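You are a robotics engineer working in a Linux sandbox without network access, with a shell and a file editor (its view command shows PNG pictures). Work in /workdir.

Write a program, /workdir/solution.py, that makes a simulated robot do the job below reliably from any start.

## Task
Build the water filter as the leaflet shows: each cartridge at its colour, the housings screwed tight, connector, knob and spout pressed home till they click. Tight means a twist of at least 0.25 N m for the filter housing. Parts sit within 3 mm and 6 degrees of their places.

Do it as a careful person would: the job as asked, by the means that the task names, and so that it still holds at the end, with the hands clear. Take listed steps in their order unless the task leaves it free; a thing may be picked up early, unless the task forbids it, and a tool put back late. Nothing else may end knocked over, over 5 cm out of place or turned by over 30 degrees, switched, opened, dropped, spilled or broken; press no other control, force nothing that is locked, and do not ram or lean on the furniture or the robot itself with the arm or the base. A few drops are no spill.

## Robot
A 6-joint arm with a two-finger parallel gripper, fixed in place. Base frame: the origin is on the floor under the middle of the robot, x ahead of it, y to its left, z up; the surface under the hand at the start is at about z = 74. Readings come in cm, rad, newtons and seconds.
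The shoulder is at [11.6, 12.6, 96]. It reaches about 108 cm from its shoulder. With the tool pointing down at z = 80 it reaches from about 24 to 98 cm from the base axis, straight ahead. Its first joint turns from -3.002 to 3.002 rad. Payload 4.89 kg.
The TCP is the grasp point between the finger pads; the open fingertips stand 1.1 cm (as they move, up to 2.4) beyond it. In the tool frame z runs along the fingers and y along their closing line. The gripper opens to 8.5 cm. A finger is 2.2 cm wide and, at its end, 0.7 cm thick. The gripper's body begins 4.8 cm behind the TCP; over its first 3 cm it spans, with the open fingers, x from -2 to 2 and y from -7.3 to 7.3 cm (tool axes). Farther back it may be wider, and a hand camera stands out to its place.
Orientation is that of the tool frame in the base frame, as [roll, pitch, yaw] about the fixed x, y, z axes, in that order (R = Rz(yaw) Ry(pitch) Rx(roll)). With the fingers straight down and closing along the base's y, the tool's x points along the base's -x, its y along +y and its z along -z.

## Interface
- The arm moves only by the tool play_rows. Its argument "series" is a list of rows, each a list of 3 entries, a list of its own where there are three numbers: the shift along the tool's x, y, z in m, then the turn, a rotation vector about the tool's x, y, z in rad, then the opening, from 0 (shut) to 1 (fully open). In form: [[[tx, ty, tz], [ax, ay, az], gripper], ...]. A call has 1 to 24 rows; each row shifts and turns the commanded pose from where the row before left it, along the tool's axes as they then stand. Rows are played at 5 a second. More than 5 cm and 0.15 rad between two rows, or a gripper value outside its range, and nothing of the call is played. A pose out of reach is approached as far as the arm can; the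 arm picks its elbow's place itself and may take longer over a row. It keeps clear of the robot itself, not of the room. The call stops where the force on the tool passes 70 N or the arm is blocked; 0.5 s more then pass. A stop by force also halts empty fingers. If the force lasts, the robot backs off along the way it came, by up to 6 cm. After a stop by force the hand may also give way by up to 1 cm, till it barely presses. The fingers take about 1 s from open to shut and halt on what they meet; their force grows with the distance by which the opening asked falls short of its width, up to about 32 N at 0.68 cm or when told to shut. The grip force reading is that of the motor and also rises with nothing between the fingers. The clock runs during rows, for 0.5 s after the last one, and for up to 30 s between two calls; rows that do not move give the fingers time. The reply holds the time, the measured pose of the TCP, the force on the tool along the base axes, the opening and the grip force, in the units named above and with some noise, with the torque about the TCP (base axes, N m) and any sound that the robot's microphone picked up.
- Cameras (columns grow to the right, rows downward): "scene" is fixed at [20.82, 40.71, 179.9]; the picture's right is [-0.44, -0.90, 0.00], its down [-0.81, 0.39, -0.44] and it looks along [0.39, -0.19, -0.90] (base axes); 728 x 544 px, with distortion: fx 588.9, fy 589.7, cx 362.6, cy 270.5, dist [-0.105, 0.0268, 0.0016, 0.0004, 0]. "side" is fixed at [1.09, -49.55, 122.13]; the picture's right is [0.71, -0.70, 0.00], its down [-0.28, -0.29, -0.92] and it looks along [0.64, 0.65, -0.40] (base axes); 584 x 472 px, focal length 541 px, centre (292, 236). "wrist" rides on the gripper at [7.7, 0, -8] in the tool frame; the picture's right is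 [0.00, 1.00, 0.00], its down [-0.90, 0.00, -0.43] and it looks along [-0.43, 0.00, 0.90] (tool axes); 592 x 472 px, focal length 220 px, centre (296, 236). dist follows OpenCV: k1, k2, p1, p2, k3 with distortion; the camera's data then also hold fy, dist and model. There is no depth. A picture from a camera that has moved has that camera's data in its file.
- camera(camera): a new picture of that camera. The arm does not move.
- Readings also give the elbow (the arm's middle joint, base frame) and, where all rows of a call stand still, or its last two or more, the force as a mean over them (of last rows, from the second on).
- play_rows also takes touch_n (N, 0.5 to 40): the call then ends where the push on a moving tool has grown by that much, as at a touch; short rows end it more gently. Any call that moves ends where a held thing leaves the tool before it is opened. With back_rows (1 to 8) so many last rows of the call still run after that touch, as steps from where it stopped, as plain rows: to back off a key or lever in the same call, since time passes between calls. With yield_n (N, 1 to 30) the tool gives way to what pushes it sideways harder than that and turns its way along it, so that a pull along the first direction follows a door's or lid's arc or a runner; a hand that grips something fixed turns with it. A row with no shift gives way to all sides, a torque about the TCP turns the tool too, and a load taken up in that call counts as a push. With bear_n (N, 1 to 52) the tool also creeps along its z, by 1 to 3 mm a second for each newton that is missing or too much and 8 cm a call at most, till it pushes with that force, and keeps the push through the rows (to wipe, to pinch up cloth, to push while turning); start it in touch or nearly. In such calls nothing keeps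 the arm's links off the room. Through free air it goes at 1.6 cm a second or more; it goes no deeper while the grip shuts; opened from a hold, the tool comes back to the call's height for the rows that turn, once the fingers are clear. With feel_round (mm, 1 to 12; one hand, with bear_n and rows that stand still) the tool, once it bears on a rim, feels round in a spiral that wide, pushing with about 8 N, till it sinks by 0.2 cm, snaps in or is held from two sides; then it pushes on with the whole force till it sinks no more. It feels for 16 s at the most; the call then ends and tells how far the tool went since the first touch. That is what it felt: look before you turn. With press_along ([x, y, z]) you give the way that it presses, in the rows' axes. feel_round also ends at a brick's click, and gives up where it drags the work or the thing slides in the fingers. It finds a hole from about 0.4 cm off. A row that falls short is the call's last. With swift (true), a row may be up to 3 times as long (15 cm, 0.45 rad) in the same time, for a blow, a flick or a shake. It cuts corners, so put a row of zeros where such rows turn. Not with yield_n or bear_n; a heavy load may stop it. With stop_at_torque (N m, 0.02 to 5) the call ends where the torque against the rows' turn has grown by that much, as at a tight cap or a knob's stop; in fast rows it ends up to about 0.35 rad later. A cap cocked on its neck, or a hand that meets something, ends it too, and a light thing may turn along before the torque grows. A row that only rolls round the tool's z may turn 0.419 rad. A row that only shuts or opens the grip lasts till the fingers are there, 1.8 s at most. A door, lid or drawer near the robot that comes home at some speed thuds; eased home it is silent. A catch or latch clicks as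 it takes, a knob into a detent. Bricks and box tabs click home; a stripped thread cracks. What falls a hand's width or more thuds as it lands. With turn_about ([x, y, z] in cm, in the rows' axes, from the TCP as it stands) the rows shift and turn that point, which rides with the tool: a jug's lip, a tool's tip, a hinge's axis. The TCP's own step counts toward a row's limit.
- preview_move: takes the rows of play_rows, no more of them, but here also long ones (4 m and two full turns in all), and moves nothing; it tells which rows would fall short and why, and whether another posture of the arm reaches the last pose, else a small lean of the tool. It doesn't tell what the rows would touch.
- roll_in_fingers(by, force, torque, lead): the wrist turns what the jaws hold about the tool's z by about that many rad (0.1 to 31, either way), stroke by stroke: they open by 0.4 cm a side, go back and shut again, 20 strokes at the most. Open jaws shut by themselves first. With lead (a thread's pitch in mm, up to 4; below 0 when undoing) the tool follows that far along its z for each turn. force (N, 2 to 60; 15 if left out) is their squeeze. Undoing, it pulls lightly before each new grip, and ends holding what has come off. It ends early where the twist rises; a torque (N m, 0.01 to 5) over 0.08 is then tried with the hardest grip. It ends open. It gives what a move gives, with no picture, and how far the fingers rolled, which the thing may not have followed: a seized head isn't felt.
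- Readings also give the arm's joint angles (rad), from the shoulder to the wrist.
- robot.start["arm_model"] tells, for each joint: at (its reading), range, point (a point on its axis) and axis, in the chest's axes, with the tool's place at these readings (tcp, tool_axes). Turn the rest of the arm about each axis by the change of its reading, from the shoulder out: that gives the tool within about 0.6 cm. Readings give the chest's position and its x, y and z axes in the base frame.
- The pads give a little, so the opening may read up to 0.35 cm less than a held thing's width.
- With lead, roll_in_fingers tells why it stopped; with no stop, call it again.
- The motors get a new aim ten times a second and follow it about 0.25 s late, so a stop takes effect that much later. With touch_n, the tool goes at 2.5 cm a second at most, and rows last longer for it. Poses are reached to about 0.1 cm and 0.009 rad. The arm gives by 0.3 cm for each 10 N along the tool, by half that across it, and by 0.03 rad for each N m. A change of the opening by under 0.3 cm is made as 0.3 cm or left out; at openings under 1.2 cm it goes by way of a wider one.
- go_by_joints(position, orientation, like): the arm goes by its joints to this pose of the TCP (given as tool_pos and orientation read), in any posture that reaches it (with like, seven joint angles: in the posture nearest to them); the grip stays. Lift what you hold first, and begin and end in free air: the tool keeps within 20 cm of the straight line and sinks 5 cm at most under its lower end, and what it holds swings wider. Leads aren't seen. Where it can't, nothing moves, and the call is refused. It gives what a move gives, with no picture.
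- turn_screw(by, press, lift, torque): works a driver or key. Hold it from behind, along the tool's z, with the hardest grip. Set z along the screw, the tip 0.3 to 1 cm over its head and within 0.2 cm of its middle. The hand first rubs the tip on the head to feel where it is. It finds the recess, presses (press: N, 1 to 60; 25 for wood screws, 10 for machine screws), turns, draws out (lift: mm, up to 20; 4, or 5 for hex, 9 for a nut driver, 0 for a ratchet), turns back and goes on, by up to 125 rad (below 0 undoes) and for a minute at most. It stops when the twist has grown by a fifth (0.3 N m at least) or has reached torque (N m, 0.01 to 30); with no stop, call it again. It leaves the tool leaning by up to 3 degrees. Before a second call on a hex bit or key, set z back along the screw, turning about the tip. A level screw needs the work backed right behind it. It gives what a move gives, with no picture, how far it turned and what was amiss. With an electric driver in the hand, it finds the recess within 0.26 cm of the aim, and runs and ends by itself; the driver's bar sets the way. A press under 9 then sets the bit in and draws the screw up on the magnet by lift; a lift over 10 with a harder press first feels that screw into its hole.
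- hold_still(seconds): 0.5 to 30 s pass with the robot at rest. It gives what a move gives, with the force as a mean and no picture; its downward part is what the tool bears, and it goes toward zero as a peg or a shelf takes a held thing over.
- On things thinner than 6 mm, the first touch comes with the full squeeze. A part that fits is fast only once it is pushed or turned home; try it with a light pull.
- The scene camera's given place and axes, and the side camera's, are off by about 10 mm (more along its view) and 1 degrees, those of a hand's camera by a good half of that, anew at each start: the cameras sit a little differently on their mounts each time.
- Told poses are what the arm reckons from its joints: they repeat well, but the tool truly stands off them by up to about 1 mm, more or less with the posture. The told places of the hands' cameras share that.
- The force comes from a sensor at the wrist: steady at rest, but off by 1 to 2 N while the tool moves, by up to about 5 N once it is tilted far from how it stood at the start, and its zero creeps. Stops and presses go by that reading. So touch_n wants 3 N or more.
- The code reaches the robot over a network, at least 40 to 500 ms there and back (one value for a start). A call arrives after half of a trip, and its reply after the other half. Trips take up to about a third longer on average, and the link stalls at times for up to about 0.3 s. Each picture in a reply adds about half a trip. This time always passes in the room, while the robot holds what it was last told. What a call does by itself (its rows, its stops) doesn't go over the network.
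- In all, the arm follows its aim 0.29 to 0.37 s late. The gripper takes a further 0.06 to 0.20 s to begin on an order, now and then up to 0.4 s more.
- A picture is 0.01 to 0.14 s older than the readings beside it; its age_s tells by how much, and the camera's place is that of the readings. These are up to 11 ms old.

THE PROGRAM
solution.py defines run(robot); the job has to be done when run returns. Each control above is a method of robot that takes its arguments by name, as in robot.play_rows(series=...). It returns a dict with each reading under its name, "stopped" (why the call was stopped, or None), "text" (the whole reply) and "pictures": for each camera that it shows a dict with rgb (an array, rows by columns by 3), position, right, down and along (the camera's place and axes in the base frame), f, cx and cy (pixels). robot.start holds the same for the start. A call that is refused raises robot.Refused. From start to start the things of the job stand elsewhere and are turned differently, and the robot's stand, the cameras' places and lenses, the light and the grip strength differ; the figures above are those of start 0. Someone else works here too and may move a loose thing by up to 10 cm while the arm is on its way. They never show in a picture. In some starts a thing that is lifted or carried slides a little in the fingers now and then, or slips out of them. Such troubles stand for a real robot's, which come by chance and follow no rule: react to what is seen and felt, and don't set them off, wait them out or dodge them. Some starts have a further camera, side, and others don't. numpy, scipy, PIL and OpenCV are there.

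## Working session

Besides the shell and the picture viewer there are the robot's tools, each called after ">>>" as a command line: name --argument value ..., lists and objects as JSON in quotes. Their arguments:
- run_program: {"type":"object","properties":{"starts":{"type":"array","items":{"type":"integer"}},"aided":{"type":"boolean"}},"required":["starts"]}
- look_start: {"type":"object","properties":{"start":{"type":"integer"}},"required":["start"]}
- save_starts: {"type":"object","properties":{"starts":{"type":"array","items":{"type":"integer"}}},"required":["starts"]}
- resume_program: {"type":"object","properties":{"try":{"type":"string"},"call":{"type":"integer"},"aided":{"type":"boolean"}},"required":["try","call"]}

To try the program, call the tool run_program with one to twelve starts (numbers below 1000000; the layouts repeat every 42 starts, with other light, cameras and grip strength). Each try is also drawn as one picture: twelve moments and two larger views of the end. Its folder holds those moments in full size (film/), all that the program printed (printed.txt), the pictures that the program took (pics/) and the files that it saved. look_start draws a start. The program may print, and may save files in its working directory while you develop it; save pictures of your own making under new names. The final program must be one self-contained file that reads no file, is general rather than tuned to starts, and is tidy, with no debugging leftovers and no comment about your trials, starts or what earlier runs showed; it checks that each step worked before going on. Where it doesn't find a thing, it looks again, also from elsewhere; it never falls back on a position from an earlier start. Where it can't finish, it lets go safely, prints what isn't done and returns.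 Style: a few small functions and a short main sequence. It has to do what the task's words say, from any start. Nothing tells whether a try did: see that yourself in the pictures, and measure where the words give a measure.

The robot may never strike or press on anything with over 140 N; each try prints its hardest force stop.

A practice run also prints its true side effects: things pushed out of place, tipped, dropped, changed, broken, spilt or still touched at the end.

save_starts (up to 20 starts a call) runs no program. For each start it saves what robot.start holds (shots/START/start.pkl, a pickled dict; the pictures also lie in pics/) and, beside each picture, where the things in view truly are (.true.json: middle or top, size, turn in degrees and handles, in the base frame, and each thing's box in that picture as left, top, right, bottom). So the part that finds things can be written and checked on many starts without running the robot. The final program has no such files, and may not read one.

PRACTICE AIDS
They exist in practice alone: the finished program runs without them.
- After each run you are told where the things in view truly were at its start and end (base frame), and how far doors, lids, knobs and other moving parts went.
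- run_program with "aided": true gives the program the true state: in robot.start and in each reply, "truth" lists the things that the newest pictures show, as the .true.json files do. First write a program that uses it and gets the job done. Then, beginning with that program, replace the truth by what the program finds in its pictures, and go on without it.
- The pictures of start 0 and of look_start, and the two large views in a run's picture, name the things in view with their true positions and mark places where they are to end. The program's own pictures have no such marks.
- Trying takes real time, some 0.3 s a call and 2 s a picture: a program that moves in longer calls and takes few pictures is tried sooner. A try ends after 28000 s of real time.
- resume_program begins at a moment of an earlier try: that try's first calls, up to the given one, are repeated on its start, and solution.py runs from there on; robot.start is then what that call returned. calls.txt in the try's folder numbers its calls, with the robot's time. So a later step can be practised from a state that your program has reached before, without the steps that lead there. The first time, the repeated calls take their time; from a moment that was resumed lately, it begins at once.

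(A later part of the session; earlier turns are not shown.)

```bash
cd /workdir && cat dev/src/50_plan.py; ls; ls tries 2>/dev/null | tail -5; cat lg.sh
```

```text
# ---------------------------------------------------------------- planning grips and ways

HOVER = 6.0
SETTLING = 0.4  # How far a flat part may have to fall where the fingers reach the table before it.
TURNS = np.arange(24) * np.pi / 12
Grasp = namedtuple("Grasp", "cost part tool grip gap goal seats")


@lru_cache
def finger_points(opening):
    """Points on the fingers and the palm, in the tool frame."""
    points = [[x, y, -4.8] for x in (-2, 0, 2) for y in (0, 1, 2)] + [3.9 * heading(a) - 8.3 * Z for a in np.linspace(0, np.pi, 7)]
    for y0, z0, y1, z1, radius, width in gripper_links(opening):
        way = unit(np.array([0, y1 - y0, z1 - z0])) * radius
        middles = np.linspace([0, y0, z0] - way, [0, y1, z1], 6 if width < 1.2 else 4)
        points += [middle + side * np.cross(X, way) + x * X for middle in middles for side in (1, -1)
                   for x in np.linspace(-width, width, 5 if width < 1.2 else 3)]
    return np.vstack([points, np.array(points) * [1, -1, 1]])


def share_on_pads(name, grip, stretch):
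    """How much of a strip along a stretch of a part's axis lies between the pads."""
    strip = np.array(list(product(np.linspace(*stretch, 40), np.linspace(-0.4, 0.4, 5))))
    points = grip[:3, 3] + strip @ [grip[:3, 2], np.cross(Y, grip[:3, 2])]
    return np.mean((np.abs(points[:, 0]) < 1.05) & (points[:, 2] < tip_depth(KINDS[name].width)))


def grips(name, slant):
    """Poses of a part in the tool frame, with its axis slanted against the fingers, and how insecure each is."""
    kind, rotation, found = KINDS[name], hand_down(0, slant).T, []
    if name == "seal":
        found = [(pose((tip_depth(kind.width) - 0.03) * Z, turn(tip * X) @ rotation) @ pose(side * Y), 6 * abs(tip))
                 for tip, side in product((0.3, 0, -0.3), (-2.49, 2.49))]
    depths = (0.05, 0.15, 0.3, 0.45, 0.65, 0.9, 1.25, 1.65)
    for (rank, stretch), across, depth in product(enumerate(kind.stretches), (0, -0.4, 0.4, -0.75, 0.75), depths):
        grip = pose([across, 0, tip_depth(kind.width) - depth] - np.mean(stretch) * rotation[:, 2], rotation)
        share = share_on_pads(name, grip, stretch)
        if share > 0.5:
            found.append((grip, 5 * (1 - share) + 1.5 * across ** 2 + 0.2 * depth + 4 * rank))
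    return np.array([grip for grip, _ in found]), np.array([cost for _, cost in found])


def body_clearance(world, tool, but=None):
    balls = arm_balls(tool)
    return (world.clearance(balls[:, :3], but, 10) - balls[:, 3]).min()


def stance_costs(world, part, frame, holds, gap):
    """For each turn about the part's axis and each grip: how awkward the hand stands when the part is at the frame."""
    width, backs = KINDS[part.name].width, np.linalg.inv(holds)
    fingers = np.vstack([finger_points(width), finger_points(width + gap)])
    fingers = np.einsum("kij,nj->kni", backs[:, :3, :3], fingers) + backs[:, None, :3, 3]
    costs = np.full((len(TURNS), len(holds)), np.inf)
    for row, angle in list(zip(costs, TURNS))[::6 if part.shape is SPOUT else 1]:
        turned = frame @ pose(rotation=turn(angle * Z))
        tool = turned @ backs[len(backs) // 2]
        lean, above = angle_between(tool[:3, 2], -Z), shifted(tool, HOVER * Z)
        if lean > 1.0 or not reachable(tool, 2) or not reachable(shifted(above, 0.8 * heading(bearing(tool[:3, 3]))), 2):
            continue
        body = min(body_clearance(world, tool, part), body_clearance(world, above, part))
        if body > 0.8:
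            points = apply(turned, fingers)
            shut, opened = (half.min(1) for half in np.split(part.shape.distance(fingers @ turn(angle * Z).T), 2, axis=1))
            usable = (opened > 0.1) & (world.clearance(points, part).min(1) > 0.11)
            if part.shape is SPOUT:
                usable &= (shut > -0.12) & ((abs(np.sin(angle)) > 0.5) | (backs[:, 2, 3] < 11.6))
            if usable.any():
                spare = np.min([world.room(points[usable] + rise * Z, part).min(1) for rise in (0.8, 3.5)], axis=0)
                row[usable] = (np.where(spare > 0.11, 8 * np.maximum(0.9 - spare, 0) ** 2, np.inf) + 0.5 * max(3 - body, 0)
                               + 3 * lean ** 2 + 0.12 * roll_of(tool) ** 2)
    return costs


def bench(world, but):
    """Places on the table in front of the base, the roomiest first."""
    spots = apply(world.frames["base"], [[x, y, 0] for x in range(-20, 25, 4) for y in (-13, -17, -21)])
    spots[:, 2] = world.frames["base"][2, 3]
    room = world.room(spots + 2 * Z, but, 14)
    cramped = np.maximum(46 - np.hypot(*spots[:, :2].T), 0) ** 2 / 4
    return spots[np.argsort(cramped + 0.02 * np.linalg.norm(spots - but.place, axis=1) - room)]


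def lying_poses(world, part, spot):
    """The ways of laying a part on its side at a spot, with the same side up as now."""
    side = pose(part.shape.radius * Z, turn(np.copysign(np.pi / 2, -part.pose[2, 0]) * Y)) @ pose(-part.shape.skin.mean(0))
    frames = [pose(spot, turn(angle * Z)) @ side for angle in TURNS[::3]]
    return [frame for frame in frames if world.room(apply(frame, part.shape.skin), part).min() > 0.5]


def ways_on(world, part, step):
    """Yields (cost, slant, goal): the ways of taking a part to its seat, then of standing it on the bench, then of
    laying it there so that it can be stood up, then of taking it there upside down. The spout is best held aslant, so
    that its arc does not hide its foot. It can stand only in its socket, where it may first face any way."""
    slants = np.radians([sign * degrees for degrees in (0, 10, 20, 28, 35, 42, 50, 57, 70, 90, 110, 125) for sign in (1, -1)][1:])
    widest = {"housing": 0, "seal": 0, "connector": 0.9, "spout": 1.0}.get(part.name, 0.2 if part.shape is CARTRIDGE else 0.65)
    costs = 6 * np.abs(slants - 0.6) if part.shape is SPOUT else 2 * np.abs(slants)
    yield from ((costs[k], slants[k], seat_of(world, step)) for k in np.argsort(costs) if abs(slants[k]) <= widest)
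    for spin in TURNS[6::6] if part.shape is SPOUT else ():
        yield from ((9.9, slant, seat_of(world, step) @ pose(rotation=turn(spin * Z))) for slant in slants if 0.8 < abs(slant) <= widest)
    spots = bench(world, part)
    if part.shape not in (CONNECTOR, SPOUT):
        standing = pose(spots[part.snags % 4] + (SETTLING - part.shape.bottom) * Z)
        yield from ((10 + 10 * (part.axis[2] > 0.95), slant, standing) for slant in slants if abs(slant) < 1)
    for least, spot in zip((25, 40, 55, 70), () if part.shape is SEAL else spots[::3]):
        lying = lying_poses(world, part, spot)
        costs = [stance_costs(world, part, frame, grips(part.name, 0.99 if part.shape is SPOUT else 0.75)[0], 1.5).min() for frame in lying]
        yield from ((least + costs[k], slant, lying[k]) for k in np.argsort(costs) for slant in slants if abs(slant) > 0.7 and costs[k] < 15)
    if part.shape not in (SEAL, SPOUT):
        yield from ((90, np.pi + slant, pose(spots[0] + (SETTLING + part.shape.top) * Z) @ FLIP) for slant in slants if abs(slant) < 0.7)


def plan_grasp(world, part, step):
    """The best way to take hold of a part, with the pose that it is to be brought to. Only the spout's turn matters there.

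    Where a part has given trouble, the choice is varied by chance.
    """
    whim = min(part.snags, 3) * np.random.default_rng(part.snags).random((len(TURNS), 1))
    frames = [part.pose, part.pose @ FLIP] if part.shape in (CARTRIDGE, SEAL) else [part.pose]
    best, picks = Grasp(np.inf, part, None, None, None, None, False), {}
    for cost, slant, goal in ways_on(world, part, step):
        if cost >= best.cost:
            break
        holds, insecurity = grips(part.name, slant)
        for (gap, narrowness), (index, frame) in product(((1.5, 0), (0.8, 2)), enumerate(frames)):
            if len(holds) and cost + narrowness + insecurity.min() < best.cost:
                if (slant, gap, index) not in picks:
                    picks[slant, gap, index] = stance_costs(world, part, frame, holds, gap) + whim
                pick = picks[slant, gap, index] + cost + narrowness + insecurity
                if pick.min() < best.cost:
                    put = stance_costs(world, part, goal, holds, 0.8)
                    total = pick + (put if part.shape is SPOUT else put.min(0))
                    row, column = np.unravel_index(total.argmin(), total.shape)
                    if total.min() < best.cost:
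                        tool = frame @ pose(rotation=turn(TURNS[row] * Z)) @ inverse(holds[column])
                        spin = 0 if part.shape is SPOUT else TURNS[put[:, column].argmin()] - TURNS[row]
                        best = Grasp(total.min(), part, tool, inverse(tool) @ frame, gap, goal @ pose(rotation=turn(spin * Z)), cost < 10)
    return best


def poking(world, tip, way):
    """Yields tool poses that put the shut fingers' tip at a point and their back toward a direction, upright ones first."""
    for lean in [0 * Z] + [size * heading(angle) for size in (0.3, 0.6) for angle in TURNS[::3]]:
        tools = [pose(tip, turn(lean) @ hand_down(bearing(way) + side)) @ pose(-tip_depth(0) * Z) for side in (np.pi / 2, -np.pi / 2)]
        yield from (tool for tool in sorted(tools, key=lambda tool: abs(roll_of(tool)))
                    if reachable(tool, 2) and reachable(shifted(tool, 3 * Z)) and body_clearance(world, tool) > 1)


def nudges(world, part):
    """Yields (merit, fingertip, direction, whether it is on top) for pushing or dragging a part to where the hand has room."""
    skin, dice = apply(part.pose, part.shape.skin), np.random.default_rng(part.snags)
    low, high = skin[:, 2].min(), skin[:, 2].max()
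    middle = np.array([*skin.mean(0)[:2], high])
    front = heading(bearing(bench(world, part)[0] - middle))
    for way in map(heading, TURNS):
        rooms = [world.room(skin + run * way + 0.2 * Z, part).min() for run in (0, 1, 2, 3)]
        if min(rooms) > min(rooms[0], 0) - 0.1:
            merit = 0.5 * world.room(middle + 3 * way + [Z, 8 * Z], part, 7).mean() + way @ front + dice.normal(0, 0.08 * part.snags)
            yield merit - 1.6, skin[skin[:, 2] > high - 0.15].mean(0) - 0.2 * Z, way, True
            for share in (0.3, 0.5, 0.7, 0.85):
                depth = (1 - share) * (high - low)
                behind = ((skin[skin[:, 2] > high - depth - 0.3] - middle) @ way).min() - 1.1
                yield merit - share, middle + behind * way - depth * Z, way, False


def plan_nudge(world, part):
    """The start and the stroke of the best nudge that the hand has room for, or None."""
    for _, tip, way, on_top in sorted(nudges(world, part), key=lambda option: -option[0]):
        move = 3.5 * way - 0.15 * Z
        for start in poking(world, tip, way):
            fingers = apply(start, finger_points(0)) + np.array([0 * Z, 2 * Z, 4 * Z, move / 3, move / 1.5, move])[:, None]
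            if (world.clearance(fingers, part).min() > 0.1 and (on_top or part.shape.distance(apply(inverse(part.pose), fingers[:3])).min() > 0.1)
                    and reachable(shifted(start, move), 2) and body_clearance(world, shifted(start, move)) > 1):
                return start, move
    return None


def way_is_clear(world, corners, points, but, margin=2.0):
    poses = corners[:1] + [step for a, b in zip(corners, corners[1:]) for step in line(a, b, 3.0, 0.25)]
    return (world.clearance(np.array([apply(tool, points) for tool in poses]), but, margin + 1).min() > margin
            and all(reachable(tool) and body_clearance(world, tool, but) > margin for tool in poses[1:] or poses))


def plan_way(world, start, goal, points, but):
    """The corners of a way that lifts some points of the tool frame over everything, and keeps the arm clear."""
    front = apply(world.frames["base"], [0, -8, 0])
    for height in (12.5, 15, 18, 21, 25, 30, 36):
        ends = [drawn_in(shifted(tool, max(TABLE + height - apply(tool, points)[:, 2].min(), 0) * Z), 0.3) for tool in (start, goal)]
        middle = rolled([*front[:2], max(end[2, 3] for end in ends)], -Z, (roll_of(start) + roll_of(goal)) / 2)
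        for corners in (ends, [ends[0], middle, ends[1]]):
            if way_is_clear(world, corners, points, but):
                return corners
    raise Setback("there is no clear way")


def low_poses(world, poses, points, but):
    """Sets poses as low as some points of the tool frame allow, with gentle slopes in between. None where that fails."""
    heights = []
    for tool in poses:
        lowest = apply(tool, points)[:, 2].min()
        options = (drawn_in(shifted(tool, (TABLE + height - lowest) * Z), 0.3) for height in np.arange(3.5, 22, 1.5))
        heights.append(next((option[2, 3] for option in options if way_is_clear(world, [option], points, but, 3.0)), np.inf))
    heights = np.maximum(heights, [poses[0][2, 3]] + [0] * (len(poses) - 2) + [poses[-1][2, 3]])
    apart = np.abs(np.subtract.outer(range(len(poses)), range(len(poses))))
    heights = (heights - 3.0 * np.maximum(apart - 1, 0)).max(1)
    if np.isfinite(heights).all():
        way = [drawn_in(shifted(tool, (height - tool[2, 3]) * Z), 0.3) for tool, height in zip(poses, heights)]
        return way if way_is_clear(world, way, points, but) else None


def plan_carry(world, start, goal, points, but):
    """A slow and low way for a held part, so that it would fall neither far nor among the things on the base. May be None."""
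    base = world.frames["base"]

    def risk(way):
        return sum(apply(tool, points)[:, 2].min() + 20 * all(np.abs(tool[:2, 3]) < [21, 8]) for tool in inverse(base) @ way)

    fronts = [apply(base, apply(inverse(base), tool[:3, 3]) * [1, 0, 1] - 12 * Y) for tool in (start, goal)]
    ways = [low_poses(world, [start] + line(start, goal, 2.5, via=via), points, but) for via in ([], fronts[1:], fronts)]
    return min(filter(None, ways), key=risk, default=None)


def rest_pose(world):
    return pose(apply(world.frames["base"], [0, -12, 30]), hand_down(bearing(world.frames["base"][:3, 1])))


def plan_look(world, mount, place, eye, points, but=None):
    """A tool pose that puts the camera near the eye, if possible with the place in the upper part of its picture."""
    outward = bearing(place - SHOULDER)
    options = product((0, 0.6, -0.6, 1.2, -1.2), (0, -0.25, 0.25, 0.5, 0.75), (0, 3, 7, 12), (0, 4, 8, 13, 19))
    for swerve, lean, rise, pull in sorted(options, key=lambda o: 6 * abs(o[0]) + 4 * abs(o[1]) + o[2] + 0.8 * o[3]):
        rotation = hand_down(outward + swerve, lean)
        tool = pose(eye + rise * Z - pull * heading(outward) - rotation @ mount[:3, 3], rotation)
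        right, down, depth = apply(inverse(tool @ mount), place)
        if abs(right) < 0.75 * depth and -0.7 * depth < down < 0 and reachable(tool) and way_is_clear(world, [tool], points, but, 3):
            return tool
    return rest_pose(world)
dev
last.sh
lg.sh
pics
runs
sheet.py
shots
solution.py
start0
tab.py
tab2.py
util.py
vs.py
#!/bin/bash
# lg.sh run start from to : compact log between sim times
awk -v a=$3 -v b=$4 '$1+0>=a && $1+0<=b' runs/$1_start$2/log.txt | grep -v -E "^[0-9.]+ base 0.[5-9]|^$" | sed 's/stopped in row [0-9]*: the force.*/STOP/; s/the tool went since the first touch/went/; s/stopped in row [0-9]*: it sank.*/SANK/; s/stopped in row [0-9]*: the torque.*/TORQ/' | cut -c1-${5:-150}
```

```bash
cd /workdir && ls runs | sed 's/_start.*//' | uniq -c | tail -8; for r in 018 019 020 021; do echo == $r; grep -c "collar did not come" runs/${r}_start*/log.txt | grep -v ":0"; done; ./lg.sh 021 93 360 440 200; grep -n "collar" dev/src/35_shapes.py; sed -n 1,60p dev/src/35_shapes.py >/dev/null; grep -n "def tip_depth" -A8 dev/src/*.py
```

```text
      2 014
      6 015
     12 016
      6 017
     12 018
     12 019
     12 020
     12 021
== 018
== 019
runs/019_start56/log.txt:1
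runs/019_start69/log.txt:1
runs/019_start74/log.txt:5
== 020
runs/020_start82/log.txt:2
runs/020_start83/log.txt:3
== 021
runs/021_start100/log.txt:2
runs/021_start101/log.txt:1
runs/021_start93/log.txt:1
runs/021_start99/log.txt:1
360.40 #60 inhand 0.78 0.78 [0.02 0.02 -0.05] deg 0.55 err[0.06 0.06 0.06] t0/179
362.40 drop_seal
    365.40 drop_seal touch=3 at [3.72 0.02 7.04] F [1.50 -0.30 -0.10] Tz 0.01 w 0.68 STOP
    367.20 drop_seal touch=3 at [3.64 0.06 7.02] F [1.30 -0.60 0.30] Tz 0.00 w 0.68 STOP
370.40 #61 SITS seal 0.89 [-0.03 0.01 0.02] deg 0.82 err[0.10 0.07 -0.11] t0/180
370.40 DONE seal err[0.10 0.07 -0.11] t0/180 
377.80 #63 inspect collar True 0.81 [45.12 -16.70 0.78] moved [-0.05 0.05 0.05] err[0.09 0.01 -0.06] t0/0
377.80 grasp 2 s cost 1.59 slant 0.00 lean 0.00 gap 1.50 seats True roll -0.05
389.40 SETBACK pick the collar did not come between the fingers
389.40 recover
398.90 search_near
410.00 #70 inspect collar False 0.81 [45.12 -16.70 0.78] moved [0.00 0.00 0.00] err[9.98 -0.09 -0.05] t0/0
416.60 #72 inspect collar True 0.78 [35.23 -16.54 0.78] moved [0.03 -0.01 -0.09] err[0.09 0.07 -0.04] t0/0
416.60 grasp 2 s cost 1.59 slant 0.00 lean 0.00 gap 1.50 seats True roll -0.11
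427.80 picked w 3.28 f 35.00 [0.02 0.00 0.02]
435.30 SLID line_up collar [6.91 0.15 7.98] tilt 0 / 0.30 w 5.28 down [0.00 0.00 1.00]
435.30 TESTDROP collar [11.98 -8.31 9.21]
435.30 recover
439.50 search_near
222:    "collar": Kind(1, COLLAR, 3.3, [(-0.6, 0.05)], (-0.16, 0.21, -0.05), (0.07, 0.07, 0.6)),
226:SHINY = ("collar", "spout")
237:            Step("collar", SOCKET - 1.6 * Z, 0, 2.2, 0), Step("spout", SOCKET - 2.25 * Z, 0, 2.25, 19)])
dev/src/20_arm.py:12:def tip_depth(opening):
dev/src/20_arm.py-13-    """How far the fingertips stand beyond the TCP."""
dev/src/20_arm.py-14-    return np.sqrt(5.75 ** 2 - (opening / 2 - 0.57) ** 2) - 3.3
dev/src/20_arm.py-15-
dev/src/20_arm.py-16-
dev/src/20_arm.py-17-def wrist_joints(place, pointing):
dev/src/20_arm.py-18-    """The middles of the three wrist joints, from the forearm out, for a TCP and the way that the fingers point."""
dev/src/20_arm.py-19-    last = place - 24.2 * pointing
dev/src/20_arm.py-20-    span = last - SHOULDER
```

```bash
cd /workdir && cat dev/hooks.py; cat dev/mk.sh; sed -n '/^Kind/,$p' dev/src/35_shapes.py | head -60
```

```text
import pickle, time, traceback, functools
np.set_printoptions(suppress=True, linewidth=200)
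LOG=open('log.txt','w'); JOB=[None]; SHOT=[0]; TAG=['']; CAM=[{}]
def fmt(x):
    if isinstance(x,np.ndarray): return '['+' '.join(f'{v:.2f}' for v in x.ravel())+']'
    return f'{x:.2f}' if isinstance(x,(float,np.floating)) else str(x)
def log(*a): print(*map(fmt,a),file=LOG,flush=True)
def now(): return JOB[0].arm.reply['t']
def loc(p): return apply(inverse(JOB[0].world.frames['base']),p)
def deg(a,b): return float(np.degrees(angle_between(a,b)))
TRUE={'housing':'filter housing','seal':'housing seal','spout':'filter spout'}
def true_of(part):
    L=[t for t in CAM[0].get('truth') or [] if TRUE.get(part.name,part.name) in t['name']]
    if not L: return ''
    c=apply(part.pose,[0,-2.8,8]) if part.name=='spout' else part.place
    t=min(L,key=lambda t:np.linalg.norm(np.array(t['centre'])-c))
    return 'err'+fmt((c-t['centre'])@JOB[0].world.frames['base'][:3,:3])+f" t{deg(part.axis,Z):.0f}/{t['tilt']}"
def wrap(name,after=None,before=None,cls=None):
    f=getattr(cls,name) if cls else globals()[name]
    @functools.wraps(f)
    def g(*a,**k):
        old=TAG[0]
        if not cls: TAG[0]=name
        pre=before(*a,**k) if before else None
        try: r=f(*a,**k)
        except Exception as e:
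            if not getattr(e,'told',0): e.told=1; log(now(),'SETBACK',name,e if isinstance(e,Setback) else traceback.format_exc()); print(int(now()),'' if isinstance(e,Setback) else 'BUG',str(e)[:70])
            raise
        finally: TAG[0]=old
        if after: after(r,pre,*a,**k)
        return r
    setattr(cls,name,g) if cls else globals().__setitem__(name,g)
def saved(v,pre,job):
    SHOT[0]+=1; p=dict(CAM[0]['pictures']['wrist']); p['rgb']=cv2.imencode('.png',p['rgb'])[1]
    w=job.world
    pickle.dump(dict(pic=p,mount=job.mount,tool=job.arm.pose,opening=job.arm.opening,truth=CAM[0].get('truth'),new=1,t=now(),frames=w.frames,
        parts=[(q.name,q.pose,bool(q.fitted)) for q in w.parts],held=job.held and (w.parts.index(job.held),job.grip)),open(f'v{SHOT[0]:03d}_{TAG[0]}.pkl','wb'))
HELD=[None,0]
ERR=open('err.txt','w')
def played(r,pre,arm,poses,**k):
    print(arm.reply['t'],TAG[0],len(poses),*k,bool(r),fmt(poses[-1][:3,3]-pre[:3,3]),fmt(arm.pose[:3,3]-poses[-1][:3,3]),(turn_vector(arm.pose[:3,:3]@poses[-1][:3,:3].T)*1000).round(0),file=ERR,flush=True)
    job=JOB[0]; CAM[0]=dict(CAM[0],truth=arm.reply.get('truth'))
    if job and job.held and arm.reply.get('truth'):
        part=job.held; c=apply(arm.pose@job.grip,[0,-2.8,8] if part.name=='spout' else [0,0,0]); L=[t for t in arm.reply['truth'] if TRUE.get(part.name,part.name) in t['name']]
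        if L:
            t=min(L,key=lambda t:np.linalg.norm(np.array(t['centre'])-c)); q=apply(inverse(arm.pose),np.array(t['centre']))
            if HELD[0] is part and np.linalg.norm(q-HELD[1])>0.3: log(arm.reply['t'],'SLID',TAG[0],part.name,q-HELD[1],'tilt',t['tilt'],'/',deg((arm.pose@job.grip)[:3,2],Z),'w',arm.opening,'down',-arm.pose[2,:3])
            HELD[:]=part,q
    elif job and not job.held: HELD[0]=None
    if k and (r or 'touch_n' not in k or TAG[0] in('insert',)) or r:
        p=arm.reply; extra=[l[:(28 if "changed by as much" in l else 150)] for l in p['text'].split('\n') if l and not l.startswith(('t:','tool_pos','orient','contact','wrist_t','opening','gripper_f','joint','elbow','chest','mean f'))]
        log('   ',p['t'],TAG[0],*[f'{a[:5]}={b}' for a,b in k.items() if a!='press_along'],'at',loc(arm.pose[:3,3]),'F',np.array(p['contact_force']),'Tz',p['wrist_torque'][2],'w',p['opening'],*extra)
wrap('__init__',lambda r,p,job,robot:JOB.__setitem__(0,job),cls=Job); wrap('snap',saved,cls=Job); wrap('play',played,lambda arm,*a,**k:arm.aim,cls=Arm)
wrap('calibrate',lambda r,p,job,*a:log(now(),'cal',r[1],job.mount[:3,3]))
wrap('take_stock',lambda r,p,job:log(now(),'stock',job.mount[:3,3],list(job.world.frames),*[f'{q.name[:4]}{q.score:.2f}' for q in job.world.parts]))
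wrap('inspect',lambda r,p,job,part,*a:log(now(),f'#{SHOT[0]} inspect',part.name,bool(r),part.score,loc(part.place),'moved',part.place-p,true_of(part)),lambda job,part,*a:part.place.copy())
wrap('plan_grasp',lambda g,p,w,part,st:log(now(),'grasp',round(time.process_time()-p),'s cost',g.cost,*([] if g.tool is None else ['slant',np.degrees(np.arctan2(g.grip[0,2],-g.grip[2,2])),'lean',deg(g.tool[:3,2],-Z),'gap',g.gap,'seats',g.seats,'roll',roll_of(g.tool)])),lambda *a:time.process_time())
wrap('pick',lambda r,p,job,g,v:log(now(),'picked w',job.arm.opening,'f',job.arm.reply['gripper_force'],job.grip[:3,3]-g.grip[:3,3]))
SCORE=[0]
def ex(name,guess,views,*a,_f=examine,**k):
    r=_f(name,guess,views,*a,**k); SCORE.append(r); return r
examine=ex
def fg(r,p,job,view): log(now(),f'#{SHOT[0]} inhand',SCORE[p[1]].score,max(q.score for q in SCORE[p[1]+1:]),job.grip[:3,3]-p[0][:3,3],'deg',deg(job.grip[:3,2],p[0][:3,2]),true_of(job.held))
wrap('follow_grip',fg,lambda job,view:(job.grip.copy(),len(SCORE)))
MATCH=[0]
def ft(*a,_f=fit,**k):
    r=_f(*a,**k); MATCH[0]=r[1]; return r
fit=ft
wrap('follow_base',lambda r,p,job,*a,**k:log(now(),'base',float(MATCH[0]),(inverse(p)@job.world.frames['base'])[:3,3],np.degrees(bearing((inverse(p)@job.world.frames['base'])[:3,0]))),lambda job,*a,**k:job.world.frames['base'])
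wrap('insert',lambda r,p,job,st,goal,sp:log(now(),'inserted' if r else 'NOT INSERTED','short',short_of(job,goal),((job.arm.pose@job.grip)[:3,3]-goal[:3,3])[:2]))
wrap('sits_right',lambda r,p,job,st,part,v:log(now(),f'#{SHOT[0]}','SITS' if r else 'SITS NOT',st.name,SCORE[-1].score,loc(SCORE[-1].place)-st.home,"deg",deg(SCORE[-1].axis,Z),true_of(part)))
wrap('fit_part',lambda r,p,job,st:log(now(),'DONE',st.name,true_of([q for q in job.world.parts if q.fitted is st][0]),'\n'))
wrap('tap_in',lambda r,p,job,st,goal:log(now(),'tapped in' if r else 'NOT TAPPED IN','short',short_of(job,goal),((job.arm.pose@job.grip)[:3,3]-goal[:3,3])@pad_axes(job.arm.pose)))
wrap('insert_spout',lambda r,p,job,st,goal:log(now(),'inserted' if r else 'NOT INSERTED','short',short_of(job,goal)))
def newfound(r,p,w,*a,**k):
    if JOB[0].surveys>1 or len(a)>3:
        for q in w.parts:
            if q not in p: log(now(),f'#{SHOT[0]} found',q.name,q.score,loc(q.place),true_of(q))
        log(now(),'missing',[n for n in KINDS if w.missing(n)],'cpu',int(time.process_time()))
wrap('find_parts',newfound,lambda w,*a,**k:list(w.parts))
wrap('plan_nudge',lambda r,p,w,part:log(now(),'nudgeplan',*([] if r is None else [loc(apply(r[0],tip_depth(0)*Z)),r[1]@w.frames['base'][:3,:3],'lean',deg(r[0][:3,2],-Z)])))
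for n in ('audit','draw_out','put_aside','find_base','survey','search_near','search_everywhere','refind_base','recover','set_down','screw','drop_seal','line_up','let_go','find_loose','fetch','ease_seal','nudge','poke','take','withdraw'):
    wrap(n,None,(lambda n:lambda *a,**k:log(now(),n) if n not in('find_loose','take','poke','fetch','let_go','line_up','draw_out') else None)(n))
_run=run
class Spy:
    def __init__(s,r): s.r=r
    def __getattr__(s,n): return getattr(s.r,n)
    def camera(s,**k): CAM[0]=s.r.camera(**k); return CAM[0]
def run(robot):
    robot=Spy(robot)
    try: _run(robot); print('end',int(now()),'cpu',int(time.process_time()))
    except Exception: log(traceback.format_exc()); print(traceback.format_exc()[-300:])
#!/bin/bash
# mk.sh [experiment]: dev build with logging hooks
cd /workdir; cat dev/src/*.py $@ dev/hooks.py > solution.py; python3 -c "import ast;ast.parse(open('solution.py').read())"; python3 -m pyflakes solution.py 2>/dev/null | head
Kind = namedtuple("Kind", "count shape width stretches tint spread")
KINDS = {
    "housing": Kind(3, HOUSING, 5.3, [(1.2, 4.6)], (-0.30, 0.31, 0.4), (0.08, 0.07, 0.45)),
    "sediment cartridge": Kind(1, CARTRIDGE, 3.7, [(0.8, 4.2)], (-0.18, 0.15, 0.75), (0.04, 0.045, 0.35)),
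    "carbon cartridge": Kind(1, CARTRIDGE, 3.7, [(0.8, 4.2)], (-0.21, 0.32, -0.5), (0.06, 0.06, 0.35)),
    "mineral cartridge": Kind(1, CARTRIDGE, 3.7, [(0.8, 4.2)], (-0.73, -0.11, 0.05), (0.17, 0.1, 0.5)),
    "cap": Kind(3, CAP, 4.38, [(-0.55, 0.45)], (-0.69, 0.78, -0.05), (0.17, 0.17, 0.5)),
    "seal": Kind(3, SEAL, 0.6, [], (0.58, 0.1, -0.15), (0.2, 0.1, 0.5)),
    "knob": Kind(1, KNOB, 2.64, [(-0.85, 0.7)], (-0.23, 0.31, -0.55), (0.06, 0.06, 0.5)),
    "connector": Kind(1, CONNECTOR, 1.8, [(-0.8, 0.3)], (-0.6, 0.73, -0.25), (0.17, 0.17, 0.6)),
    "collar": Kind(1, COLLAR, 3.3, [(-0.6, 0.05)], (-0.16, 0.21, -0.05), (0.07, 0.07, 0.6)),
    "spout": Kind(1, SPOUT, 1.16, [(11.2, 14.0), (9.8, 11.3)], (-0.15, 0.16, 0.2), (0.1, 0.12, 0.7)),
}
HOLLOWS = {"cap": (1.75, 2.05), "knob": (0.12, 0.8)}
SHINY = ("collar", "spout")
BOARD_TINT = np.array([-0.08, 0.04, 0.5])

# The leaflet's steps in their order: the part, where its origin ends on the base, how far above that the hand brings
# it, how far before that it enters, and the push that sends it home.
Step = namedtuple("Step", "name home early lead push")
STEPS = ([Step("seal", neck - 1.4 * Z, 1.8, 0.3, 0) for neck in NECKS]
         + [Step(f"{filling} cartridge", neck + 2.65 * Z, 0, 2.4, 0) for filling, neck in zip(("sediment", "carbon", "mineral"), NECKS)]
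         + [Step("cap", neck + 6.6 * Z, 0, 0.9, 0) for neck in NECKS]
         + [Step("housing", neck + 3.7 * Z, 0.9, 7.5, 0) for neck in NECKS]
         + [Step("knob", STEM - 0.3 * Z, 0, 1.2, 25), Step("connector", PORT + 0.83 * Z, 0, 1.2, 25),
            Step("collar", SOCKET - 1.6 * Z, 0, 2.2, 0), Step("spout", SOCKET - 2.25 * Z, 0, 2.25, 19)])
THREAD_PITCH = 0.3
THREAD_TURN = 6 * np.pi
TIGHT = 0.45
```

```bash
cd /workdir && ./lg.sh 021 99 440 500 200; echo; ./lg.sh 021 101 425 490 200; echo; grep -n -B3 -A6 "collar did not come" runs/019_start56/log.txt runs/019_start69/log.txt | cut -c1-190
```

```text
446.20 #74 inspect collar True 0.63 [35.32 17.14 0.74] moved [0.21 0.09 -0.19] err[-0.10 0.04 -0.01] t0/0
446.20 grasp 3 s cost 1.75 slant 0.00 lean 0.00 gap 1.50 seats True roll -1.16
461.20 SETBACK pick the collar did not come between the fingers
461.20 recover
474.10 search_near
489.40 #81 inspect collar False 0.63 [35.32 17.14 0.74] moved [0.00 0.00 0.00] err[-5.97 1.72 -0.03] t0/0
496.50 #83 inspect collar True 0.78 [41.20 15.37 0.73] moved [-0.11 -0.03 0.01] err[-0.09 -0.06 -0.03] t0/0
496.50 grasp 3 s cost 1.63 slant 0.00 lean 0.00 gap 1.50 seats True roll 0.60

431.40 #76 inspect collar True 0.65 [37.10 -1.72 1.76] moved [0.03 -0.01 -0.02] err[0.06 0.03 -0.17] t0/0
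431.40 grasp 6 s cost 4.93 slant -10.00 lean 10.00 gap 1.50 seats True roll -0.25
447.90 SETBACK pick the collar did not come between the fingers
447.90 recover
460.40 search_near
473.40 #83 inspect collar False 0.65 [37.10 -1.72 1.76] moved [0.00 0.00 0.00] err[-1.82 -5.06 -0.19] t0/0

runs/019_start56/log.txt-567-2425.30 recover
runs/019_start56/log.txt-568-2434.10 #330 inspect collar True 0.34 [-3.96 -4.04 4.41] moved [1.05 -2.41 0.85] err[4.08 17.05 2.66] t92/90
runs/019_start56/log.txt-569-2434.10 grasp 3 s cost 28.75 slant -110.00 lean 18.20 gap 1.50 seats False roll 0.32
runs/019_start56/log.txt:570:2451.20 SETBACK pick the collar did not come between the fingers
runs/019_start56/log.txt-571-2451.20 GIVEUP collar
runs/019_start56/log.txt-572-2451.20 recover
runs/019_start56/log.txt-573-2461.10 #333 inspect spout True 0.58 [41.48 4.43 0.88] moved [0.05 0.04 0.07] err[-0.11 -0.09 -0.27] t4/4
runs/019_start56/log.txt-574-2461.10 grasp 3 s cost 2.63 slant -28.00 lean 31.69 gap 1.50 seats True roll -0.74
runs/019_start56/log.txt-575-2472.80 picked w 1.16 f 33.20 [-0.01 0.00 0.02]
runs/019_start56/log.txt-576-2478.80 SLID line_up spout [14.21 -9.06 12.50] tilt 95 / 0.14 w 3.16 down [0.47 -0.00 0.88]
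--
runs/019_start69/log.txt-439-1617.50 base 0.82 [0.03 -0.02 -0.01] 0.00
runs/019_start69/log.txt-440-1623.00 #231 inspect collar True 0.64 [1.88 -6.15 2.24] moved [0.13 0.08 0.33] err[-0.09 0.07 0.45] t86/90
runs/019_start69/log.txt-441-1623.00 grasp 2 s cost 28.06 slant -90.00 lean 33.44 gap 1.50 seats False roll -0.15
runs/019_start69/log.txt:442:1635.40 SETBACK pick the collar did not come between the fingers
runs/019_start69/log.txt-443-1635.40 recover
runs/019_start69/log.txt-444-1646.10 #234 inspect collar True 0.49 [1.60 -6.31 1.72] moved [-0.19 0.26 -0.52] err[-0.06 -0.02 0.03] t88/90
runs/019_start69/log.txt-445-1646.10 grasp 2 s cost 31.82 slant -90.00 lean 34.51 gap 0.80 seats False roll -0.14
runs/019_start69/log.txt-446-1662.00 picked w 3.28 f 35.40 [0.02 0.00 0.03]
runs/019_start69/log.txt-447-1664.20 set_down
runs/019_start69/log.txt-448-1667.20 SLID set_down collar [-0.48 5.63 14.36] tilt 0 / 89.39 w 5.28 down [0.01 -0.12 0.99]
```

```bash
cd /workdir && cat dev/src/60_look.py
```

```text
# ---------------------------------------------------------------- looking

class Job:
    """The arm, its camera's mount, the world as last seen, what is held (how, and for which pose on the base), and where
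    lost parts have been looked for."""

    def __init__(self, robot):
        self.robot, self.arm, self.world = robot, Arm(robot), World()
        self.mount = inverse(self.arm.pose) @ camera_pose(robot.start["pictures"]["wrist"])
        self.held, self.grip, self.seat = None, None, None
        self.surveys, self.searched = 0, []

    def snap(self):
        view = View(self.robot.camera(camera="wrist")["pictures"]["wrist"], self.arm.pose, self.mount, self.arm.opening)
        if self.held:
            self.held.pose = self.arm.pose @ self.grip
        if self.surveys:
            view.table = table_tint(self.world, view)
        return view

    def hand_points(self):
        points = finger_points(max(self.arm.opening, self.arm.asked))[::2]
        return np.vstack([points, apply(self.grip, self.held.shape.skin)]) if self.held else points

    def travel(self, goal):
        task = self.world, self.arm.aim, goal, self.hand_points(), self.held
        low = self.held and plan_carry(*task)
        self.arm.move(*(low or plan_way(*task)), goal, smooth=bool(low))

    def look(self, place, eye):
        self.travel(plan_look(self.world, self.mount, place, eye, self.hand_points(), self.held))
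        return self.snap()

    def look_round(self, place, height, offsets):
        """Pictures of a place from above it, offset by (away from the robot, to its left)."""
        axes = turn(bearing(place - SHOULDER) * Z)
        return [self.look(place, [*place[:2], TABLE + height] + axes @ [*offset, 0]) for offset in offsets]

    def peer(self, place, rotation, distance):
        """A picture with a place in its middle, from a height at which nothing can be in the way."""
        self.arm.move(drawn_in(pose(place - rotation @ apply(self.mount, distance * Z), rotation)))
        return self.snap()


BASE_SLACK = (1, 1, 0.15, 0.003, 0.003, 0.05)


def base_guesses(job):
    """Places where the base may be: first from the start's pictures, then all along the table."""
    pictures, table = job.robot.start["pictures"], Plan(pose(TABLE * Z), (25, -60), (95, 70), 0.6)
    views = [View(pictures["wrist"], job.arm.pose, job.mount, job.arm.opening), View(pictures["scene"])]
    found = [find_wire(FURNISHINGS["base"][0], [view], table, np.arange(-2.9, 0, 0.05), 1.5) for view in views]
    return [frame[:3, 3] for frame, match in sorted(found, key=lambda f: -f[1]) if match] + [[60, y, TABLE] for y in (0, 30, -30)]


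def calibrate(job, base, first):
    """Looks at the base from several sides, and so learns both its pose and how the camera sits on the hand."""
    wire, middle, yaw = FURNISHINGS["base"][0], apply(base, [-2, 0, 4]), bearing(base[:3, 1])
    views = [first] + [job.peer(middle, hand_down(yaw + swerve, lean), 26) for swerve, lean in ((-1.57, -0.3), (0, 0.25), (1.57, -0.3))]
    near = Plan(pose([*base[:2, 3], TABLE], base[:3, :3]), (-4.4, -4.4), (4.5, 4.5), 0.4)
    seen = [find_wire(wire, [view], near, np.arange(-0.1, 0.11, 0.025), 1.5) for view in views]
    if min(match for _, match in seen) < 0.3:
        return views, 0.0
    rows = np.vstack([np.c_[np.eye(3), -view.pose[:3, :3]] for view in views] + [10 * np.eye(6)[2]])
    found = np.linalg.lstsq(rows, np.r_[np.concatenate([frame[:3, 3] for frame, _ in seen]), 10 * TABLE], rcond=None)[0]
    mount = job.mount @ pose(found[3:])
    for view in views:
        view.place(view.tool @ mount)
    base, match, mount = fit(BASE, pose(found[:3], base[:3, :3]), views, BASE_SLACK, (8, 6, 5, 4, 3, 2, 1.5), mount)
    if match > 0.5:
        job.world.frames["base"], job.mount = base, mount
    return views, match


def find_base(job):
    job.arm.move(drawn_in(shifted(job.arm.aim, max(TABLE + 32 - job.arm.aim[2, 3], 0) * Z)))
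    for place in base_guesses(job):
        view = job.peer(np.array([*place[:2], TABLE + 4]), hand_down(bearing(place) / 2, -0.3), 38)
        around = Plan(pose([*place[:2], TABLE]), (-25, -30), (25, 30), 0.5)
        base, match = find_wire(FURNISHINGS["base"][0], [view], around, np.arange(-2.9, 0, 0.04), 1.5)
        if match > 0.45:
            views, match = calibrate(job, pose([*base[:2, 3], TABLE], turn(bearing(base[:3, 0]) * Z)), view)
            if match > 0.5:
                return views
    raise Setback("the filter's base was not found")


def survey(job):
    """Pictures of the whole work place from a safe height, each time from other places."""
    base, views = job.world.frames["base"] @ pose(min(job.surveys, 1) * 8 * heading(-1.9 * job.surveys)), []
    places = [(-21, -6, -0.3), (-42, -6, -0.3)] + [(x, 12, 0) for x in (-42, -21, 0, 20, 38)] + [(x, -6, -0.3) for x in (38, 20, 0)]
    for x, y, lean in places:
        goal = drawn_in(pose(apply(base, [x, y, 24]), hand_down(bearing(base[:3, 1]), lean)))
        if not job.surveys:
            job.arm.move(goal)
        elif way_is_clear(job.world, [goal], job.hand_points(), None, 3):
            job.travel(goal)
        views.append(job.snap())
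    job.surveys += 1
    return views


def find_furnishings(world, views):
    """Finds the boards, and the things beside them that the arm has to keep clear of."""
    regions = {"seal board": ((-50, -22), (-20, 28)), "spout board": ((20, -22), (50, 28)), "leaflet": ((-25, 5), (25, 32)),
               "basket": ((45, -22), (75, 28)), "wall": ((-85, 0), (-46, 1))}
    for name, (low, high) in regions.items():
        frame, match = find_wire(FURNISHINGS[name][0], views, Plan(world.frames["base"], low, high, 0.4), np.arange(-0.4, 0.41, 0.025))
        if match > 0.25:
            world.frames[name] = frame
    for view in views:
        view.table = table_tint(world, view)


def whole_table(world):
    return Plan(world.frames["base"], (-66, -38), (56, 42), 0.4)


def take_stock(job):
    views = find_base(job) + survey(job)
    world = job.world
    world.frames["base"], _, job.mount = fit(BASE, world.frames["base"], views, BASE_SLACK, (5, 4, 4, 3, 3, 2, 1.5, 1.5), job.mount)
    find_furnishings(world, views)
    find_parts(world, views, whole_table(world))


def search_near(job, place):
    """Looks for the missing parts around a place."""
    views = job.look_round(place, 30, [(-8, 9), (2, 9), (2, -9), (-8, -9)])
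    job.searched.append(place)
    forget_the_gone(job.world, views, [part for part in job.world.parts if level_distance(part.place, place) < 14])
    find_parts(job.world, views, Plan(pose([*place[:2], job.world.frames["base"][2, 3]]), (-20, -20), (20, 20), 0.4), place)


def search_everywhere(job, name):
    """Takes stock of the loose parts anew. Then combs some of the table closely, outward from where a part was lost."""
    world, views = job.world, survey(job)
    find_furnishings(world, views)
    world.parts = [part for part in world.parts if part.fitted or part.score > 0.6]
    forget_the_gone(world, views, world.parts)
    find_parts(world, views, whole_table(world))
    spots = apply(world.frames["base"], [[x, y, 0] for x in range(-52, 45, 16) for y in (-22, 0, 22)])
    for _ in range(3):
        if not any(part.name == name and not part.fitted for part in world.parts):
            distances = [level_distance(spots, place) for place in job.searched or [world.frames["base"][:3, 3]]]
            search_near(job, spots[np.argmin(distances[0] + 20 * np.maximum(17 - np.array(distances), 0).sum(0))])


def forget_the_gone(world, views, parts):
    """Drops those of some loose parts that should be plain in the pictures but are not there. Returns them."""
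    gone = []
    for part in [part for part in parts if not part.fitted and part.shape is not SPOUT]:
        middle = part.place[None]
        plain = [view for view in views if view.shows(apply(part.pose, part.shape.core)).all() and np.linalg.norm(view.eye - middle) < 38
                 and world.room(np.linspace(view.eye, part.place, 40)[:-2], part).min() > 0.3]
        if len(plain) > 1 and examine(part.name, part.pose, plain, world.covers(part.place, part)).score < 0.25:
            world.parts.remove(part)
            gone.append(part)
    return gone


def inspect(job, part, offsets):
    """Looks closely at a part and its neighbours. Returns the pictures, or None where something had been moved."""
    world = job.world
    views = job.look_round(part.place, 21 + 0.6 * (part.place[2] - TABLE) + 8 * (part.shape is SPOUT), offsets)
    gone = forget_the_gone(world, views, [other for other in world.parts if other is not part])
    world.parts.remove(part)
    seen = polish(world, part, views)
    if seen.score < 0.55 and part.shape is not SPOUT:
        guesses = edge_guesses(world, part.shape, views, part.place, 2.5) + seat_guesses(world, part.name, part.place, 4)
        seen = best_of([seen] + best_fits(world, part.name, guesses, views))
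    if part.name in HOLLOWS and abs(seen.axis[2]) > 0.7 and (hollowness(seen, views) > 0.25) != (seen.axis[2] < 0):
        seen.pose = seen.pose @ pose((part.shape.top + part.shape.bottom) * Z) @ FLIP
    if seen.score > (0.3 if part.name in SHINY else 0.45):
        part.pose, part.score = seen.pose, seen.score
        world.parts.append(part)
    else:
        gone.append(part)
    for lost in gone:
        if world.missing(lost.name):
            search_near(job, lost.place)
    return None if gone else views


def follow_base(job, views, slack=(0.1, 0.1, 0.05, 0.001, 0.001, 0.005), reaches=(4, 3, 2, 1.5), start=None):
    """Brings the base's pose and that of the parts on it up to date. Returns whether the pictures show it there."""
    world, before = job.world, job.world.frames["base"]
    covers = [(part.shape, part.pose) for part in world.parts if np.linalg.norm(part.place - before[:3, 3]) < 25]
    base, match, _ = fit(BASE, before if start is None else start, views, slack, reaches, covers=covers)
    found = match > (0.6 if start is None else 0.5)
    if found:
        world.frames["base"] = base
        for part in world.parts:
            part.pose = base @ inverse(before) @ part.pose if part.fitted else part.pose
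    return found


def refind_base(job):
    """Looks for the base around where it was. Returns the pictures."""
    before = job.world.frames["base"]
    views = job.look_round(before[:3, 3], 36, [(-6, 10), (-6, -10)])
    base, _ = find_wire(FURNISHINGS["base"][0], views, Plan(before, (-15, -15), (15, 15), 0.4), np.arange(-0.8, 0.81, 0.025))
    if base is None or not follow_base(job, views, BASE_SLACK, start=base):
        raise Setback("the filter's base was not seen")
    return views


def pad_axes(tool):
    """Three directions as columns: level along the pads, across them, and down along them."""
    level = unit(np.cross(tool[:3, 1], Z))
    return np.c_[level, tool[:3, 1], np.cross(tool[:3, 1], level)]


def grip_slack(job, scale=1.0):
    """How far the held part may have moved in the fingers, as a covariance. The pads leave it mainly their own plane."""
    ways, free = pad_axes(job.arm.pose), 1.0 if job.held.shape is SEAL else 0.15
    pinch = apply(job.arm.pose, (tip_depth(job.arm.opening) - 1) * Z)
    axes = np.kron(np.eye(2), ways)
    axes[:3, 3:] = np.cross(ways.T, job.held.place - pinch).T
    return axes @ np.diag(np.square([0.05 * scale, 0.12 * free, 0.15 * scale, 0.04 * free, 0.04, 0.04 * free])) @ axes.T


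def follow_grip(job, view):
    """Sees how the part sits in the fingers, and returns whether it did. That it has slid far is believed only where the
    picture is clearly for it."""
    part, (level, _, down) = job.held, pad_axes(view.tool).T
    best = kept = examine(part.name, part.pose, [view], slack=grip_slack(job), reaches=(7, 5, 4, 3, 2, 1.5))
    for aside, sag in product((0, -0.5, 0.5), np.arange(-0.7, 2.5, 0.35)):
        guess = shifted(part.pose, aside * level + sag * down)
        option = examine(part.name, guess, [view], slack=grip_slack(job, 1.5), reaches=(5, 4, 3, 2, 1.5))
        option.score -= 0.5 * angle_between(option.axis, part.axis) + 0.2 * abs((option.place - part.place) @ level)
        shares = [share_on_pads(part.name, inverse(view.tool) @ option.pose, stretch) for stretch in KINDS[part.name].stretches]
        if option.score > max(best.score, 1.15 * kept.score + 0.05) and max(shares, default=0) > 0.15:
            best = option
    if best.score > 0.25:
        part.pose, job.grip = best.pose, inverse(view.tool) @ best.pose
    return best.score > 0.25


def sits_right(job, step, part, views):
    """Whether the pictures show a part at the place where a step leaves it, rather than hanging above that."""
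    upright = swing(part.axis * np.sign(part.axis[2]), Z) @ part.pose[:3, :3]
    home = pose(apply(job.world.frames["base"], step.home), upright)
    covers, slack = job.world.covers(home[:3, 3], part), (0.15, 0.15, 0.3, 0.06, 0.06, 0.06)
    hanging = [examine(part.name, guess, views, covers, slack) for guess in seat_guesses(job.world, part.name, home[:3, 3], 1)[1:]]
    seen = examine(part.name, home, views, covers, slack)
    seen = best_of([seen] + [other for other in hanging if other.score > seen.score + 0.07 and other.place[2] > home[2, 3] + 0.5])
    right = seen.score > 0.3 and np.linalg.norm(seen.place - home[:3, 3]) < 0.3 and abs(seen.axis[2]) > np.cos(0.09)
    part.pose = home if right or seen.score < 0.3 else seen.pose
    return right


def confirm(job, step, part, views):
    """Checks that a part sits right, with a closer look in doubt."""
    if sits_right(job, step, part, views):
        return True
    return sits_right(job, step, part, job.look_round(part.place, 20 + step.home[2], [(-7, 8), (-7, -8)]))


def audit(job):
    """Checks that the topmost part on each neck still sits right, unless it is a housing. If not, its step is open again."""
    views = refind_base(job)
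    for neck in NECKS:
        stack = [part for part in job.world.parts if part.fitted and part.fitted.home[0] == neck[0]]
        for part in sorted(stack, key=lambda part: -part.place[2] - part.shape.top):
            if part.name == "housing" or confirm(job, part.fitted, part, views):
                break
            part.fitted = None
```

```bash
cd /workdir && dev/mk.sh && cd dev && (timeout 400 python3 mock.py 1 2 2>&1 | tail -12)
```

```text
The filter is built.
1 sim 935 calls 391 pics 122 cpu 63 carb:lie c32 b-90 l26 | carb:up c15 b-42 l48 | mine:up c21 b-20 l20 | (7s 3) | (7s 3) | hous:up c15 b-42 l50 | hous:up c16 b57 l34 | conn:lie c30 b-90 l19 | conn:seat c8 b-42 l48 | (10s 5) | coll:seat c5 b-10 l22 | spou:seat c3 b-28 l32
The filter is built.
2 sim 865 calls 357 pics 110 cpu 49 carb:up c19 b-50 l40n | (7s 3) | hous:up c16 b-57 l36 | conn:lie c28 b90 l3 | conn:seat c9 b-42 l48 | (7s 5) | coll:seat c5 b-10 l18 | spou:seat c3 b-28 l32
```

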